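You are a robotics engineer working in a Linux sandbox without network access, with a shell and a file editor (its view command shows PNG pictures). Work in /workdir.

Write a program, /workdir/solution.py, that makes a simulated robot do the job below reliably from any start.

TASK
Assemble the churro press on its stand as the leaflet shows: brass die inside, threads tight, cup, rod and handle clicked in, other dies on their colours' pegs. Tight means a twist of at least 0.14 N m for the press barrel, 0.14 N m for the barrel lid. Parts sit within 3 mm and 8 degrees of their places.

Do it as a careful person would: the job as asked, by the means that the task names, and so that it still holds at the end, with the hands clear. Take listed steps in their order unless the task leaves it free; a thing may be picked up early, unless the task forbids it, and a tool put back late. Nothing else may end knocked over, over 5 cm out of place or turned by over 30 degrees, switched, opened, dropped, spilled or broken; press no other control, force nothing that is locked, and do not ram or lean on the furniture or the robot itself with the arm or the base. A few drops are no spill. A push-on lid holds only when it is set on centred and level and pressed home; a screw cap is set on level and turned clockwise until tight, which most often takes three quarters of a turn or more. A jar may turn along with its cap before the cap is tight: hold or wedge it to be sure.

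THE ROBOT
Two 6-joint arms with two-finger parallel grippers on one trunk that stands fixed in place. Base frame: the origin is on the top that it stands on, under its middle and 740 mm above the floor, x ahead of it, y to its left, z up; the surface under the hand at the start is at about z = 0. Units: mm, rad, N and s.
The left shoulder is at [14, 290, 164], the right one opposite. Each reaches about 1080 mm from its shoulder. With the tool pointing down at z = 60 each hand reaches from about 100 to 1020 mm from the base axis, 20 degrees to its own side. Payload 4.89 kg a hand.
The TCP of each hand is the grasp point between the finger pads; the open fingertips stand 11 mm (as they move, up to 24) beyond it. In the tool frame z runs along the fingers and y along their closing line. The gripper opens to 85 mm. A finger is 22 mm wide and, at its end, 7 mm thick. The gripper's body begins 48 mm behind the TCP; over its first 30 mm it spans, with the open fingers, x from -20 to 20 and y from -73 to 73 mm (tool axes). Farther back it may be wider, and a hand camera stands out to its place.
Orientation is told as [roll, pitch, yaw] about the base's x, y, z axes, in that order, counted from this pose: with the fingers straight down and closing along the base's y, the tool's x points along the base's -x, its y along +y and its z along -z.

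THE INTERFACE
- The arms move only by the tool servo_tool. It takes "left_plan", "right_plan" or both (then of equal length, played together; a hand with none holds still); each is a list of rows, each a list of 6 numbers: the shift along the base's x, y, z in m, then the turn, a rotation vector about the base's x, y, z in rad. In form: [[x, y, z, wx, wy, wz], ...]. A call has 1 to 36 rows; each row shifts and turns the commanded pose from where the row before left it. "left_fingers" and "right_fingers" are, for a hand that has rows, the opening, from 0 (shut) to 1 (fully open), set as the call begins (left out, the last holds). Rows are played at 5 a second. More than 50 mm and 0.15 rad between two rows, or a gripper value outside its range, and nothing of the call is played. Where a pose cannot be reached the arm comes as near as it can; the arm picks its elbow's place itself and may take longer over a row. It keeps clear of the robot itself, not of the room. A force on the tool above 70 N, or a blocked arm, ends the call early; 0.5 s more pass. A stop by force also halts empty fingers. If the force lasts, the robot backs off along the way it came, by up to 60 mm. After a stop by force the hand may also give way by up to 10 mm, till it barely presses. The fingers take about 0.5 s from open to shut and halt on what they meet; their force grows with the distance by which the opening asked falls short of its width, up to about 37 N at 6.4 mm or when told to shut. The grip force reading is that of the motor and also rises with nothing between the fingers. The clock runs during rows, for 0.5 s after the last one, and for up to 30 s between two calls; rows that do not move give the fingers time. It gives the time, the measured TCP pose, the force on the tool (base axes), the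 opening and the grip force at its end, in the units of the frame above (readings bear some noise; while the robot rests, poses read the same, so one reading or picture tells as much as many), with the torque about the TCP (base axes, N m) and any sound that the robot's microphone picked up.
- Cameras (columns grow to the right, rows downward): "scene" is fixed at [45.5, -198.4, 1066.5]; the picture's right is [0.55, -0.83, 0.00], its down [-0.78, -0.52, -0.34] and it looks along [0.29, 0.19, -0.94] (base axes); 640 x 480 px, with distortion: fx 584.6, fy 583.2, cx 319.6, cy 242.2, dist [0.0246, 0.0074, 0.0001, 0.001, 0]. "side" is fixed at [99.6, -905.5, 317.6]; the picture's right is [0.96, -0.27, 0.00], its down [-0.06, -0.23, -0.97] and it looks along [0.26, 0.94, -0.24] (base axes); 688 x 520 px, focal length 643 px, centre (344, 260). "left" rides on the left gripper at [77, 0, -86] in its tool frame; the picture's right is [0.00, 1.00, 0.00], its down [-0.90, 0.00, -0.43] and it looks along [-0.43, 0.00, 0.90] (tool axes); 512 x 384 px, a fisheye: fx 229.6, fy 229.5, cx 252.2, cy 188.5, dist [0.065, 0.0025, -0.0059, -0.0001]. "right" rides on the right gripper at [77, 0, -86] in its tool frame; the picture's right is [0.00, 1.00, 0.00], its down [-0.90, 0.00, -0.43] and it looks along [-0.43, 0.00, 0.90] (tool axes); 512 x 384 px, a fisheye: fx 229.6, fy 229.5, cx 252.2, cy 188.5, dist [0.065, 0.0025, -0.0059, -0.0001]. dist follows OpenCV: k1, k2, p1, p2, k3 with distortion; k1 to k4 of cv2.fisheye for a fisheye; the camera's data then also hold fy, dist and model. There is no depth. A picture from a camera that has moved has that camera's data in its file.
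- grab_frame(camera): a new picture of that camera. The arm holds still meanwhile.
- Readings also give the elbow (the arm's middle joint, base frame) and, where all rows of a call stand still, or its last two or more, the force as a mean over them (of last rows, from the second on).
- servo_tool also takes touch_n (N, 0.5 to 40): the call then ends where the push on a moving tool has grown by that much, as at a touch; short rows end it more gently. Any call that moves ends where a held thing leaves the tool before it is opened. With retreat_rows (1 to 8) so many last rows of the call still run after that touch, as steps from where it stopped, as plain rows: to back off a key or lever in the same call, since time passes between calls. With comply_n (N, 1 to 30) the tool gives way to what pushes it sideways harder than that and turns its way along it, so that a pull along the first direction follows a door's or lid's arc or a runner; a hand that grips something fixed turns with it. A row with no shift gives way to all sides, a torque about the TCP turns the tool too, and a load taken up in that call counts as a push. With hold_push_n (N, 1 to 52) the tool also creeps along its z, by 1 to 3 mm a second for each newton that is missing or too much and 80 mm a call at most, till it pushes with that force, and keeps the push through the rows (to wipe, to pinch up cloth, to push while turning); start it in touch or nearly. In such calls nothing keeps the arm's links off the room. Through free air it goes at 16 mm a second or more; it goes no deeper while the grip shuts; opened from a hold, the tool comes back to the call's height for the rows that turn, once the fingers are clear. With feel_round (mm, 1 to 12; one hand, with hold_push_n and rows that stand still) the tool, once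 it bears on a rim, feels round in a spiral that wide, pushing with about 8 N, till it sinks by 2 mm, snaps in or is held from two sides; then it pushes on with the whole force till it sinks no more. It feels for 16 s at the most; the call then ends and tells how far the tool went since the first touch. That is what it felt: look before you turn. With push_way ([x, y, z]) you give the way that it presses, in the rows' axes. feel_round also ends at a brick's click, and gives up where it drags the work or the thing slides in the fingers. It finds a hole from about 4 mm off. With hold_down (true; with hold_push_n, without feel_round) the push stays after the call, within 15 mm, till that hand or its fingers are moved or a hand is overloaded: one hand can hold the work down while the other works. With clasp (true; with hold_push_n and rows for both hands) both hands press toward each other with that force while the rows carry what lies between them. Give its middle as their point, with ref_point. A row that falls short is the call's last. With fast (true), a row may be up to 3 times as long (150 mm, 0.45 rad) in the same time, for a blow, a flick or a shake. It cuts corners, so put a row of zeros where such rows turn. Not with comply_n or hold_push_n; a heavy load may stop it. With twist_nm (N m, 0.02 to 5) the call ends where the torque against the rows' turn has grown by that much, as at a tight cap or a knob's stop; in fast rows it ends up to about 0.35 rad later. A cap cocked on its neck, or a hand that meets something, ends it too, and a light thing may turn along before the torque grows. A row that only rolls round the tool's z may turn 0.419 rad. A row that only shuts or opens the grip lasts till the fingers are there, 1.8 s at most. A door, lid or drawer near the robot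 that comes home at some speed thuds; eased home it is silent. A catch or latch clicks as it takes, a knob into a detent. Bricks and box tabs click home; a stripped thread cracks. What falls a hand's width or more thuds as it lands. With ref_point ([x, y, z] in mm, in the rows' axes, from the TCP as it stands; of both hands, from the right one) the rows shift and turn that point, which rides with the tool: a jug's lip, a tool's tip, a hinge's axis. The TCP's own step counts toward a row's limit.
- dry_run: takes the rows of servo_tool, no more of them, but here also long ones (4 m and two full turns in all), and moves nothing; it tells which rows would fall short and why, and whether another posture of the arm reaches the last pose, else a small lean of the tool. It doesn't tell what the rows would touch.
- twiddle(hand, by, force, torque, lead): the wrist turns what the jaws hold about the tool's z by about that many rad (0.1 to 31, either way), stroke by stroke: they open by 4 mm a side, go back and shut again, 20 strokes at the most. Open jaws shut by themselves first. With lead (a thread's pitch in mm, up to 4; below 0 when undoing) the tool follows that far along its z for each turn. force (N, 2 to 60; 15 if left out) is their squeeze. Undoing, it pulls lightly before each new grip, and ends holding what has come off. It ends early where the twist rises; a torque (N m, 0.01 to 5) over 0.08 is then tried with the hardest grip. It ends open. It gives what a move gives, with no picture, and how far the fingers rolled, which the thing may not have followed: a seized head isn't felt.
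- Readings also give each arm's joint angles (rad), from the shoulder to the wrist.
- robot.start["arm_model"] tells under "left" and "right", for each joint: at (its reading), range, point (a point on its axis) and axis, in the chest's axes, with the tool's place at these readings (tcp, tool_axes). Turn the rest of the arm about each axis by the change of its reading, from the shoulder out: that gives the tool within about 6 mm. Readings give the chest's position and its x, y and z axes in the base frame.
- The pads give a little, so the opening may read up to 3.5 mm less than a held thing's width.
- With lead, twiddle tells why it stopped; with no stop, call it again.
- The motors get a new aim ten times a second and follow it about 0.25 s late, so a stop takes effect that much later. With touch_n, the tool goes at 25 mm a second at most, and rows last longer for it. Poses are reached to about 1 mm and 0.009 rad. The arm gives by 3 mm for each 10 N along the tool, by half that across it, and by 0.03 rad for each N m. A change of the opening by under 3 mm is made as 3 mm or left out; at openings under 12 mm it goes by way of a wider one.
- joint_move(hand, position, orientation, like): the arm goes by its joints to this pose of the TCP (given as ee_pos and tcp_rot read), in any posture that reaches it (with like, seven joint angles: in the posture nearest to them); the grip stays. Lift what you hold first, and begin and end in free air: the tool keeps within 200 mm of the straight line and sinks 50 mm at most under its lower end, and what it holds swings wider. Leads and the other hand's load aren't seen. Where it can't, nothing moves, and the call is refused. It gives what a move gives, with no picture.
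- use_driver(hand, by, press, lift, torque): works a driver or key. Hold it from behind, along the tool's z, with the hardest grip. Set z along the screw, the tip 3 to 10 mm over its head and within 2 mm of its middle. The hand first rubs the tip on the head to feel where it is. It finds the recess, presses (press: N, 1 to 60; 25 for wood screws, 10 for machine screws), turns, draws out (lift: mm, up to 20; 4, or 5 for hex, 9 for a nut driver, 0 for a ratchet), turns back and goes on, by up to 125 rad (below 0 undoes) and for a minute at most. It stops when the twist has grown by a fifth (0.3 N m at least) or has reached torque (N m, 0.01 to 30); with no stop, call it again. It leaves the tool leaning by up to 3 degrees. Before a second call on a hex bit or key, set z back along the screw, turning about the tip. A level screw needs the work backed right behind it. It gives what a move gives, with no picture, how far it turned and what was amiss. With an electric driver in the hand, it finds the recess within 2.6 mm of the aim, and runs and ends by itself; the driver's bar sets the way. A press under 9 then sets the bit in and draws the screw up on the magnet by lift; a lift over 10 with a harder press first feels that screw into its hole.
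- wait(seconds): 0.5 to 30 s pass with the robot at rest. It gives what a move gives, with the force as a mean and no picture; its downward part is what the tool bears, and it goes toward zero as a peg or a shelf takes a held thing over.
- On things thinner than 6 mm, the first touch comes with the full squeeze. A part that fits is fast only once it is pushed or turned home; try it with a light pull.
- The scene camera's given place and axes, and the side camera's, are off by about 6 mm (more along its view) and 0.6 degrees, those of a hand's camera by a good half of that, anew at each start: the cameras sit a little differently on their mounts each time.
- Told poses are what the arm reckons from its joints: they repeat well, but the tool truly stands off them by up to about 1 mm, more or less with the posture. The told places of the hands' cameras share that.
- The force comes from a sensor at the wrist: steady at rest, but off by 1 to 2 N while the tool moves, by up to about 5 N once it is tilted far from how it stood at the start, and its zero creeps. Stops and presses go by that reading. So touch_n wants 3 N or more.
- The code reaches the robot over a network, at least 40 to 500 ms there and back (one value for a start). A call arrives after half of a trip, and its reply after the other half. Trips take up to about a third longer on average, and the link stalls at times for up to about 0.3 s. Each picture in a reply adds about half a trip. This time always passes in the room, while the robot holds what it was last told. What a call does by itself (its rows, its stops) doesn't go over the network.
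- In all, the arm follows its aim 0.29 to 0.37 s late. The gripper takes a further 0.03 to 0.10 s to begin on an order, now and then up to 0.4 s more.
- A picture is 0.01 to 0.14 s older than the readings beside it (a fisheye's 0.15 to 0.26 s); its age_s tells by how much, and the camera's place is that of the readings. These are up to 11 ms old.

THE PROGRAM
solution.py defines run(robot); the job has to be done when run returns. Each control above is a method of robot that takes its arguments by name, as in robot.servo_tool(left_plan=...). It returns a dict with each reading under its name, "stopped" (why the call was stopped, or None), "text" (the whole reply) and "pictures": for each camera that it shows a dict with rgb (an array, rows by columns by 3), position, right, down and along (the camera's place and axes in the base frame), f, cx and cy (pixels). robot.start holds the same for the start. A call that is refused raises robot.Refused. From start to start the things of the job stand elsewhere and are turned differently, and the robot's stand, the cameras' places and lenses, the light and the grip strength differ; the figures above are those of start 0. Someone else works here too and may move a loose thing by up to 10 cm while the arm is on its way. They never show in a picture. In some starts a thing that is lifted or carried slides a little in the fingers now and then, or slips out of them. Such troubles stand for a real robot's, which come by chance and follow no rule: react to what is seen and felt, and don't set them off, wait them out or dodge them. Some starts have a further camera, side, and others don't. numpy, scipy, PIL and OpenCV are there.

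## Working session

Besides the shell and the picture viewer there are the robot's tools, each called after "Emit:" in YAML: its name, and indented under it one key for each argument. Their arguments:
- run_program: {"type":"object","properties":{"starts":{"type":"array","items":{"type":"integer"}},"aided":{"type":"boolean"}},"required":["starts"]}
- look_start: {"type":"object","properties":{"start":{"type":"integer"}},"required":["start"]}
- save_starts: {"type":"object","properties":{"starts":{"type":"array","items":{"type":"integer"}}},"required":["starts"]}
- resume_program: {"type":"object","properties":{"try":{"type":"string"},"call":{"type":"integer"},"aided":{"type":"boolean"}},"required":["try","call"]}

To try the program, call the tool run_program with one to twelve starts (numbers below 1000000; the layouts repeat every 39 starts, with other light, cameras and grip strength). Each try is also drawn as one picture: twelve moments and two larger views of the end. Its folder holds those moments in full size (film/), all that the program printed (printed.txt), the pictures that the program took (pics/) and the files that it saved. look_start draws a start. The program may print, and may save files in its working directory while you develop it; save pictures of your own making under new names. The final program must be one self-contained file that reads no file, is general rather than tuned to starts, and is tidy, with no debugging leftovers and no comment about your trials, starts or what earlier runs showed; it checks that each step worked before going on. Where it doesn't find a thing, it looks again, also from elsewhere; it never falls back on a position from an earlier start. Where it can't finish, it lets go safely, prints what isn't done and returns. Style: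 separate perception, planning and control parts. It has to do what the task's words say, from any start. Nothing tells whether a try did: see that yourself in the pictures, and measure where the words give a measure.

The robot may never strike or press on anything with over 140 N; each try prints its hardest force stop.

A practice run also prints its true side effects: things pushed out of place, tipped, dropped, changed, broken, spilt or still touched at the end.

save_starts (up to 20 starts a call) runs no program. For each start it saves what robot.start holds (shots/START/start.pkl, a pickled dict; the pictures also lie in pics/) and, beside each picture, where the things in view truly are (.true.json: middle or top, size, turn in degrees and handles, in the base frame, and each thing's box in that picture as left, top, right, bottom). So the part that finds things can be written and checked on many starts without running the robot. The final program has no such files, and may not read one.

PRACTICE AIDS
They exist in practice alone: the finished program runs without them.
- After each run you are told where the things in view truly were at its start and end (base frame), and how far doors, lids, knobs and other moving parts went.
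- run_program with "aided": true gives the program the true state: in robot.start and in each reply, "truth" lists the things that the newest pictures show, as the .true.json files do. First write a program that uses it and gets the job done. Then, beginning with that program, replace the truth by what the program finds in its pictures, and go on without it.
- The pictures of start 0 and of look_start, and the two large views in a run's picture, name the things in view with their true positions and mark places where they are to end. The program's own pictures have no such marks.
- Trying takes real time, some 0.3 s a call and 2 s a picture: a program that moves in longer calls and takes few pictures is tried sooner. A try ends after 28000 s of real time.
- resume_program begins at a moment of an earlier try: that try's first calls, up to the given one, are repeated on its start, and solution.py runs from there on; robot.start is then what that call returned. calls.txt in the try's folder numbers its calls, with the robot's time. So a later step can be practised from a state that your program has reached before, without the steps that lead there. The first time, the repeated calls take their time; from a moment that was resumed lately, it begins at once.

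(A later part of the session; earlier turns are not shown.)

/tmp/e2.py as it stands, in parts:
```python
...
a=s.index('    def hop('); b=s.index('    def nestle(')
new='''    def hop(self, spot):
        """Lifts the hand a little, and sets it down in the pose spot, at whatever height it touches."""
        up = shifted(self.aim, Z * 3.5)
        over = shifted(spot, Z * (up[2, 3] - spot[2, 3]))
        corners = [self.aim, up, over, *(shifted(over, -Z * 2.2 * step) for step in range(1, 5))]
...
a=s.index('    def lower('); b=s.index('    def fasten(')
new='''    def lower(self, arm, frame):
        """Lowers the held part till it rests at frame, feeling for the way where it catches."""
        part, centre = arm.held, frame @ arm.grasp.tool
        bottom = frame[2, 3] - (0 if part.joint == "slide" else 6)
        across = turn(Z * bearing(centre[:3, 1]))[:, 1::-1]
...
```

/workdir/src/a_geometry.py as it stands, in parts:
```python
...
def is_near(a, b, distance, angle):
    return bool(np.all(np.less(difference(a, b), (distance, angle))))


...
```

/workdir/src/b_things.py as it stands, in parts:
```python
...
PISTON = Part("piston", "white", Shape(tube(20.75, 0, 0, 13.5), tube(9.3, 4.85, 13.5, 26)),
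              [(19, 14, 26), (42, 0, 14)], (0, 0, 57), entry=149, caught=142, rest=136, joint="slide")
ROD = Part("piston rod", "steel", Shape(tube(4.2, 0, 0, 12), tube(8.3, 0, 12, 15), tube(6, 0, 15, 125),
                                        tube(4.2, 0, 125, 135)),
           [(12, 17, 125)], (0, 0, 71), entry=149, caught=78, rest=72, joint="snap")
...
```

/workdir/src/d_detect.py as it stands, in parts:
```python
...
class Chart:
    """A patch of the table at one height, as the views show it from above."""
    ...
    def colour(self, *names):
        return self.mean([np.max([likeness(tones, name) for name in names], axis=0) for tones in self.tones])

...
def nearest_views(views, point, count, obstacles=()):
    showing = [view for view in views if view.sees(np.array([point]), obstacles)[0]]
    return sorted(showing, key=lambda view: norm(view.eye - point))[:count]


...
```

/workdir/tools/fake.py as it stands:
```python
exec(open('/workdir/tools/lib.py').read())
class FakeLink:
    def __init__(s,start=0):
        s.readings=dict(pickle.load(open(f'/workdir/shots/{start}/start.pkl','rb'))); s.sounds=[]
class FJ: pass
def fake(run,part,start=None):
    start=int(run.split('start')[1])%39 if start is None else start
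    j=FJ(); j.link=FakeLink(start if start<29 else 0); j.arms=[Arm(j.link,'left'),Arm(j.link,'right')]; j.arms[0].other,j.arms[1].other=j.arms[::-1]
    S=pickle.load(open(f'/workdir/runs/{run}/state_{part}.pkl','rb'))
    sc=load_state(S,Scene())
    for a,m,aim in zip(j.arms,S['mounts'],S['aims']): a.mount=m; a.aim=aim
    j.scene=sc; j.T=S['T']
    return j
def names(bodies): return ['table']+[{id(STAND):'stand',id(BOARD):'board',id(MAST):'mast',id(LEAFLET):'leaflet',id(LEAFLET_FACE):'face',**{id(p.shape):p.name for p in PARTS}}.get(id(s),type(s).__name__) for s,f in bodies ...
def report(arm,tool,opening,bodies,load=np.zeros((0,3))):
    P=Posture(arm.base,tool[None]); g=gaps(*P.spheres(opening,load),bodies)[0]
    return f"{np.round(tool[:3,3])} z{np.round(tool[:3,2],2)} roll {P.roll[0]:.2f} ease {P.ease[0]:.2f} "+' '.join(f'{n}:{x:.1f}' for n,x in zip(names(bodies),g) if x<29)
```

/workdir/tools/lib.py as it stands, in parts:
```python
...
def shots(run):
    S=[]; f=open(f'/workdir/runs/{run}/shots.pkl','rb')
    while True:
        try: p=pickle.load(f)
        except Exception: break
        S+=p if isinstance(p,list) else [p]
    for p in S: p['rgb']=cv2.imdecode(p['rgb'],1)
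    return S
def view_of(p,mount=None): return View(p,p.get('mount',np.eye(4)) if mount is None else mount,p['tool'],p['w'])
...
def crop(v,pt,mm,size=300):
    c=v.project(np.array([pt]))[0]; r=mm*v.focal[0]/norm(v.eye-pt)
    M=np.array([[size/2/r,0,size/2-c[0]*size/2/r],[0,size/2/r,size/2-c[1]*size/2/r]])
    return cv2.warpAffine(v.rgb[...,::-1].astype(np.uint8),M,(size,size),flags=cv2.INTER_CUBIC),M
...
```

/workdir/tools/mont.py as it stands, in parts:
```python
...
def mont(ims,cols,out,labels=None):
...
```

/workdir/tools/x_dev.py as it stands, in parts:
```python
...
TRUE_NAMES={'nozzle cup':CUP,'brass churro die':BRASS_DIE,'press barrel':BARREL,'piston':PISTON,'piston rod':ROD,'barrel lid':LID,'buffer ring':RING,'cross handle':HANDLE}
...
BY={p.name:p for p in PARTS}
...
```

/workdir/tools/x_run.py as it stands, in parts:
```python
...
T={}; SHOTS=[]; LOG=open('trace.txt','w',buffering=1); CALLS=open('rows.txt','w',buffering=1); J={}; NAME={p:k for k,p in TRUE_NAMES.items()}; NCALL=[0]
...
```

```bash
cd /workdir; for s in 11 12 13 14 15 17; do echo "== $s"; grep -E "DROP|LANDED|FINAL|\.\. .*[^l]$|!!|no route|survey" runs/024_start$s/trace.txt | cut -c13- | awk '/^survey/{gsub(/ [0-9.]+\/-?[0-9.]+\/t-?[0-9]+/,"");print;next} /^DROP/{printf "z%s ",$NF;next} /^LANDED/{printf "%s %s moved %s; ",$3,$(NF-2),$NF;next} /^FINAL/{if(!n++)print ""; print;next} {print}' | cut -c1-200; done
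```

```text
== 11
survey d[-0.3 -0.4] yaw -0.2 boards 2 fix 3 | cup 0.57 | brass 0.61 | barrel 0.49 | piston 0.43 | rod 0.31 | lid 0.80 | ring 0.63 | handle 0.55 | black 0.64 | blue 0.72 | green 0.66 | red 0.39 [58s]
z84.] cup 2 moved 2; z102.] barrel 93 moved 146; z147.] [422.0, 0 moved 8; z125.] rod 91 moved 177; z97.] lid 0 moved 0; z98.] ring 0 moved 0; z129.] handle 9 moved 7; 
FINAL nozzle cup [417.0, 253.0, 24.0] yaw -117.0 tilt 2 d[-0.3 -0.9 -1. ] tilt 0.0/2 yaw 27.0
FINAL press barrel [503.0, 32.0, 27.0] yaw 59.0 tilt 93 d[0.2 0.5 0.3] tilt 93.2/93
FINAL piston [422.0, -244.0, 21.0] yaw -106.0 tilt 0 d[ 0.3 -0.2  0. ] tilt 0.0/0
FINAL piston rod [455.0, -46.0, 7.0] yaw 42.0 tilt 91 d[-0.4 -1.  -0.9] tilt 91.9/91
FINAL barrel lid [401.0, -309.0, 17.0] yaw 80.0 tilt 0 d[ 0.1  0.3 -0.5] tilt 0.0/0
FINAL buffer ring [354.0, -366.0, 16.0] yaw -144.0 tilt 0 d[-0.2 -0.2  0. ] tilt 0.0/0
FINAL cross handle [280.0, -149.0, 26.0] yaw 47.0 tilt 9 d[-0.   0.2 -1.7] tilt 96.0/9 yaw -0.3
== 12
survey d[-0.7 -0.3] yaw -0.4 boards 2 fix 3 | cup 0.59 | brass 0.57 | barrel 0.52 | piston 0.55 | rod 0.35 | lid 0.80 | ring 0.60 | handle 0.59 | black 0.59 | blue 0.72 | green 0.68 | red 0.76 [46s]
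z86.] cup 0 moved 1; z107.] barrel 93 moved 56; z135.] [296.0, 0 moved 19; z95.] rod 91 moved 76; .. barrel lid the fingers did not close on it
z190.] ring 0 moved 1; z108.] handle 5 moved 1; 
FINAL nozzle cup [310.0, 178.0, 34.0] yaw -109.0 tilt 0 d[-0.6 -0.4 -1. ] tilt 0.0/0 yaw 19.0
FINAL press barrel [425.0, -183.0, 35.0] yaw -10.0 tilt 93 d[ 0.9 -0.9 -1.1] tilt 94.3/93
FINAL piston [296.0, -63.0, 13.0] yaw -46.0 tilt 0 d[ 0.2 -0.7  0. ] tilt 0.0/0
FINAL piston rod [327.0, -228.0, 15.0] yaw -171.0 tilt 91 d[-0.1 -2.7 -2.2] tilt 92.9/91
FINAL buffer ring [326.0, 29.0, 8.0] yaw 164.0 tilt 0 d[-0.6 -0.   0. ] tilt 0.0/0
FINAL cross handle [257.0, -103.0, 15.0] yaw 104.0 tilt 5 d[-0.7 -1.  -4. ] tilt 0.0/5 yaw -0.3
== 13
survey d[ 0.4 -0.7] yaw -0.5 boards 2 fix 3 | cup 0.60 | brass 0.57 | barrel 0.59 | piston 0.47 | rod 0.34 | lid 0.80 | ring 0.65 | handle 0.64 | black 0.61 | blue 0.67 | green 0.64 | red 0.41 [56s]
z83.] cup 180 moved 33; z90.] barrel 90 moved 104; z154.] [233.0, 131 moved 76; z134.] rod 0 moved 0; z138.] lid 0 moved 1; z185.] ring 90 moved 161; z167.] handle 90 moved 25; 
FINAL nozzle cup [408.0, 331.0, 23.0] yaw 77.0 tilt 180 d[-0.5  0.5  0. ] tilt 0.0/180 yaw 13.0
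FINAL press barrel [328.0, -208.0, 33.0] yaw 153.0 tilt 90 d[-0.2 -0.2 -0.8] tilt 90.3/90
FINAL piston [234.0, -177.0, 16.0] yaw 90.0 tilt 131 d[-4.4 -3.6 -3. ] tilt 180.0/131
FINAL piston rod [290.0, -189.0, 68.0] yaw -58.0 tilt 0 d[294.  462.7 -60.8] tilt 88.4/0
FINAL barrel lid [289.0, -292.0, 17.0] yaw -24.0 tilt 0 d[-0.5 -0.3 -0.5] tilt 0.0/0
FINAL buffer ring [347.0, -37.0, 12.0] yaw 39.0 tilt 90 d[-0.1  0.1 -0.3] tilt 88.9/90
FINAL cross handle [227.0, -126.0, 31.0] yaw 150.0 tilt 90 d[0.6 0.6 0.1] tilt 87.5/90 yaw 0.8
== 14
survey d[-0.1 -0.2] yaw -0.2 boards 2 fix 3 | cup 0.58 | brass 0.46 | barrel 0.53 | piston 0.53 | rod 0.34 | lid 0.68 | ring 0.65 | handle 0.67 | black 0.56 | blue 0.71 | green 0.65 | red 0.56 [54s]
z85.] cup 0 moved 8; z111.] barrel 96 moved 85; z111.] [282.0, 32 moved 51; z152.] rod 101 moved 72; z78.] lid 6 moved 4; z132.] ring 0 moved 2; z95.] handle 0 moved 1; 
FINAL nozzle cup [299.0, 48.0, 15.0] yaw -166.0 tilt 0 d[-1.  -0.4  0. ] tilt 0.0/0 yaw -14.0
FINAL press barrel [377.0, -193.0, 27.0] yaw 153.0 tilt 92 d[-0.9 -0.5 -0.6] tilt 94.0/92
FINAL piston [282.0, -183.0, 13.0] yaw 129.0 tilt 0 d[-0.  -0.5  0. ] tilt 0.0/0
FINAL piston rod [198.0, -176.0, 17.0] yaw -57.0 tilt 101 NONE
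FINAL barrel lid [295.0, -223.0, 20.0] yaw 90.0 tilt 6 d[-0.9 -1.1 -0.9] tilt 2.2/6
FINAL buffer ring [256.0, -323.0, 16.0] yaw -170.0 tilt 0 d[-0.7 -0.6  0. ] tilt 0.0/0
FINAL cross handle [221.0, -313.0, 19.0] yaw 85.0 tilt 0 d[-1.  -0.6  0. ] tilt 0.0/0 yaw -0.1
== 15
survey d[-1.2  0.3] yaw -0.2 boards 2 fix 3 | cup 0.59 | brass 0.45 | barrel 0.53 | piston 0.47 | rod 0.35 | lid 0.78 | ring 0.63 | handle 0.71 | black 0.63 | blue 0.68 | green 0.59 | red 0.70 [65s]
z86.] cup 0 moved 6; z96.] barrel 93 moved 166; .. piston it has moved
.. piston rod the right arm was stopped: stopped in row 18 (right hand): the held thing left the tool; the commanded pose is now the measured one
rod 75 moved 53; z154.] lid 0 moved 3; z186.] ring 0 moved 51; .. cross handle the right arm was stopped: stopped in row 7 (right hand): the held thing left the tool; the commanded pose is now the mea
handle 0 moved 16; 
FINAL nozzle cup [352.0, 210.0, 15.0] yaw -127.0 tilt 0 d[-1.2 -0.2  0. ] tilt 0.0/0 yaw 37.0
FINAL press barrel [477.0, -19.0, 27.0] yaw 173.0 tilt 93 d[0.2 0.1 0.5] tilt 92.7/93
FINAL piston rod [319.0, 67.0, 37.0] yaw 11.0 tilt 75 d[ 139.6 -383.7  -25.4] tilt 90.9/75
FINAL barrel lid [316.0, -38.0, 9.0] yaw -31.0 tilt 0 d[-0.5  0.2 -0.5] tilt 0.0/0
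FINAL buffer ring [278.0, 41.0, 27.0] yaw -25.0 tilt 0 d[-0.8 -0.2 -1. ] tilt 0.0/0
FINAL cross handle [239.0, -239.0, 19.0] yaw 89.0 tilt 0 d[-1.1 -0.3  0. ] tilt 0.0/0 yaw -0.2
== 17
survey d[ 0.1 -0.9] yaw 0.3 boards 2 fix 3 | cup 0.57 | brass 0.53 | barrel 0.57 | piston 0.49 | rod 0.31 | lid 0.80 | ring 0.60 | handle 0.46 | black 0.59 | blue 0.66 | green 0.67 | red 0.63 [56s]
z84.] cup 22 moved 5; z86.] barrel 97 moved 52; z91.] [447.0, 20 moved 8; z103.] rod 98 moved 103; z95.] lid 0 moved 1; z65.] ring 0 moved 0; z140.] handle 180 moved 67; 
FINAL nozzle cup [382.0, 309.0, 32.0] yaw -110.0 tilt 22 d[-0.1 -0.7 -4.3] tilt 11.5/22 yaw 20.4
FINAL press barrel [407.0, -124.0, 32.0] yaw 59.0 tilt 97 d[ 0.5 -0.6 -1. ] tilt 97.4/97
FINAL piston [447.0, -379.0, 19.0] yaw 139.0 tilt 20 d[-1.2  0.2 -6. ] tilt 180.0/20
FINAL piston rod [328.0, -137.0, 13.0] yaw -168.0 tilt 98 d[180.  606.8  -2.2] tilt 87.6/98
FINAL barrel lid [323.0, -325.0, 17.0] yaw 58.0 tilt 0 d[-0.3 -0.5 -0.5] tilt 0.0/0
FINAL buffer ring [373.0, -244.0, 16.0] yaw 171.0 tilt 0 d[ 0.1 -0.6  0. ] tilt 0.0/0
FINAL cross handle [194.0, 9.0, 11.0] yaw -16.0 tilt 180 d[-0.  -0.1  0. ] tilt 0.0/180 yaw 0.2
```

```bash
cd /workdir; grep -B6 "did not close" runs/024_start12/trace.txt | cut -c1-160; n=$(grep "did not close" runs/024_start12/trace.txt | awk '{print $1}'); awk -v n=$n '$1>=n-6 && $1<=n' runs/024_start12/rows.txt | cut -c1-170
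cat > tools/drops.py <<'E'
exec(open('/workdir/tools/fake.py').read())
NAME={p:k for k,p in TRUE_NAMES.items()}
def drop_data(run):
    S=shots(run); j=fake(run,'handle'); m={a.side:a.mount for a in j.arms}
    V=[view_of(p,m[p['side']]) for p in S]; ov=[k for k,p in enumerate(S) if p['tag']=='overview']
    first=[V[k] for k in ov[:8]]; later=[V[k] for k in ov[-8:]]
    for v in later: v.before=next((f for f in first if is_near(f.tool,v.tool,5,0.05)),None)
    close={}
    for k in range(ov[-1]+1,len(S)): close.setdefault(BY[S[k]['part']],[]).append(V[k])
    j.T=S[-1]['truth']; return j,later,close
E
cat > tools/t31.py <<'E'
exec(open('/workdir/tools/drops.py').read())
ims=[];L=[]
for s,part in ((14,ROD),(15,ROD),(17,ROD),(13,PISTON),(17,PISTON)):
    j,later,close=drop_data(f'024_start{s}'); t=j.T[NAME[part]]; c=np.array(t['centre'],float)
    for v in nearest_views(later,c,2)+close[part]:
        ims.append(crop(v,c,100 if part is ROD else 50,220)[0]); L.append(s)
    ch=Chart(later,19,centre=c,half=(110,110),obstacles=j.scene.fixtures)
    im=np.dstack([ch.novelty*0,ch.novelty,ch.colour(part.colour)]); ims.append(cv2.resize((im*255).astype(np.uint8),(220,220),interpolation=0)); L.append('')
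mont(ims,5,'view/a.jpg',L)
E
python3 tools/t31.py
```

```text
 142    258 DROP piston rod [ 391. -271.   95.]
 144    262 .. piston rod let fall
 148    265 LANDED piston rod [328.0, -228.0, 15.0] yaw -171.0 tilt 91 moved 76
 148    265 plan_fetch seat True n 489 right w 59 lean 0/0 tcp [ 0.   0.  21.3] 
 152    277 confirm True right d[ 0.4  0.3 -0.5] tilt 0.0/0 
 156    283 touch True right F[ 0.3 -0.2  0.8] tw -0.03 w 74.9 
 157    284 .. barrel lid the fingers did not close on it
151 277.0 r 11  [298.3, -286.0, 89.8] [0.005, 0.005, -1.304] F [0.4, 0.0, 0.4] T [0.0, 0.07, 0.01] w 74.9   
153 278.4 r 3  [297.4, -286.0, 68.8] [0.005, 0.005, -1.304] F [0.6, 0.0, 0.0] T [0.0, 0.08, 0.01] w 74.9   
154 279.5 r 2  [298.4, -287.1, 64.8] [0.002, -0.003, -1.313] F [0.4, 0.2, 0.3] T [-0.02, 0.05, 0.0] w 74.9   
155 280.6 r 2  [298.4, -287.1, 64.8] [0.003, -0.003, -1.313] F [0.3, 0.0, 0.6] T [0.01, 0.05, 0.0] w 74.9   
156 283.2 r 12 {'touch_n': 5} [299.3, -286.7, 38.9] [0.007, -0.003, -1.312] F [0.6, -0.2, 1.4] T [-0.02, 0.02, -0.03] w 74.9 stopped in row 11 (right hand): the force on 
157 284.5 r 3  [297.5, -287.0, 89.3] [-0.007, 0.0, -1.304] F [0.5, 0.4, -0.4] T [-0.06, 0.09, -0.03] w 74.9   
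```

View /workdir/view/a.jpg

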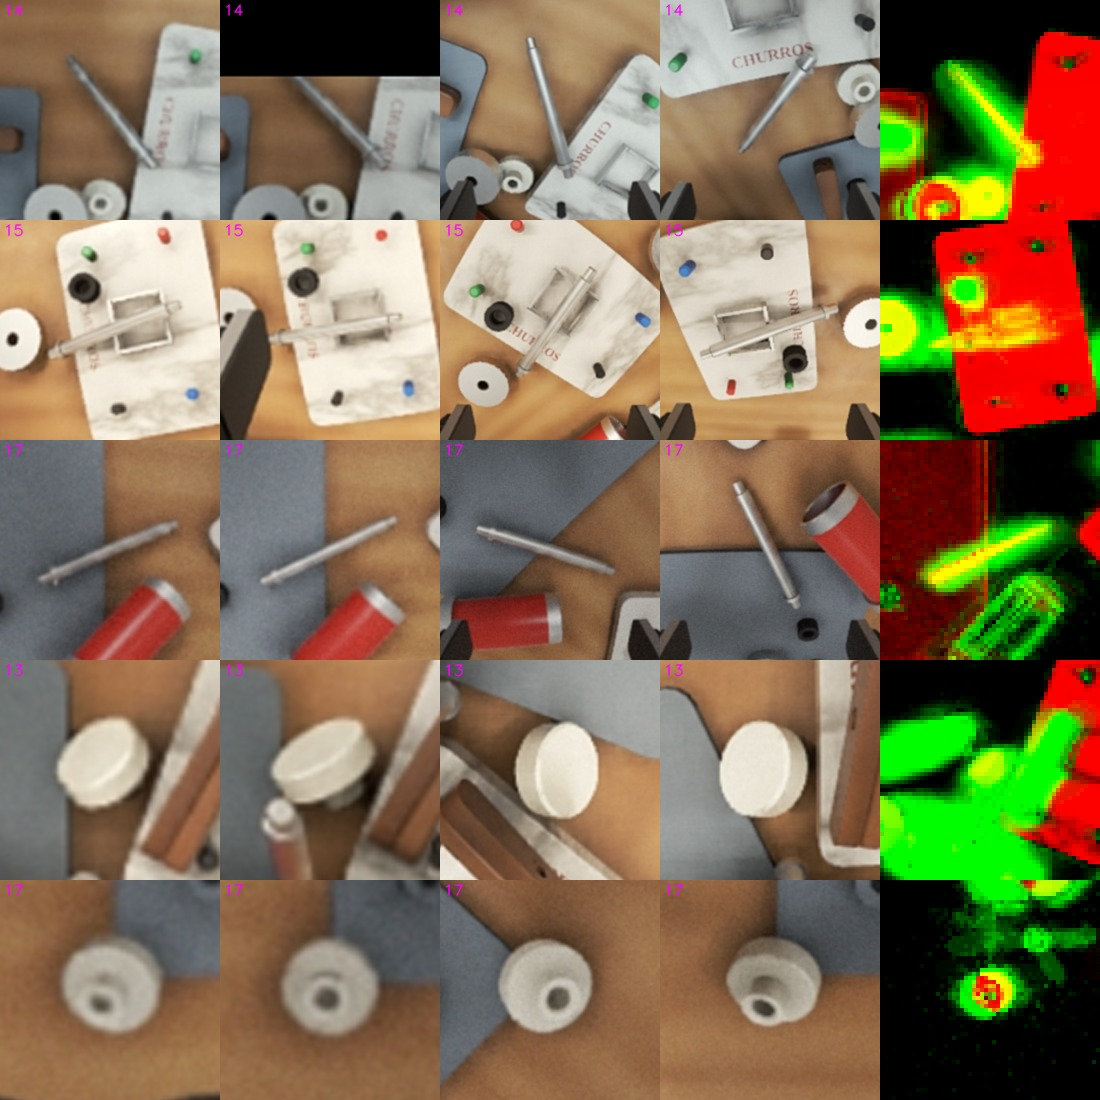

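```bash
cd /workdir; ls; wc -l src/*.py; ls tools; ls runs | tail -30
```

```text
__pycache__
old
pics
runs
shots
solution.py
src
start0
tools
view
   256 src/a_geometry.py
   104 src/b_things.py
   189 src/c_camera.py
   397 src/d_detect.py
   412 src/e_planning.py
   222 src/f_control.py
   187 src/g_look.py
   323 src/h_job.py
  2090 total
base0.py
cam.py
drops.py
fake.py
lib.py
mont.py
sub.py
t1.py
t10.py
t11.py
t12.py
t13.py
t14.py
t15.py
t16.py
t17.py
t2.py
t20.py
t21.py
t22.py
t23.py
t24.py
t25.py
t26.py
t27.py
t28.py
t29.py
t3.py
t30.py
t31.py
t4.py
t5.py
t6.py
t7.py
t8.py
t9.py
t_close.py
t_survey.py
tr.sh
truth.py
x_ctl.py
x_dev.py
x_drop.py
x_run.py
xb.sh
017_start1
017_start3
017_start4
017_start6
018_start0
018_start1
018_start4
019_start0
019_start1
019_start3
019_start4
020_start0
021_start4
022_start10
022_start16
022_start2
022_start25
022_start3
022_start5
022_start6
022_start7
022_start8
022_start9
023_start25
024_start11
024_start12
024_start13
024_start14
024_start15
024_start17
```

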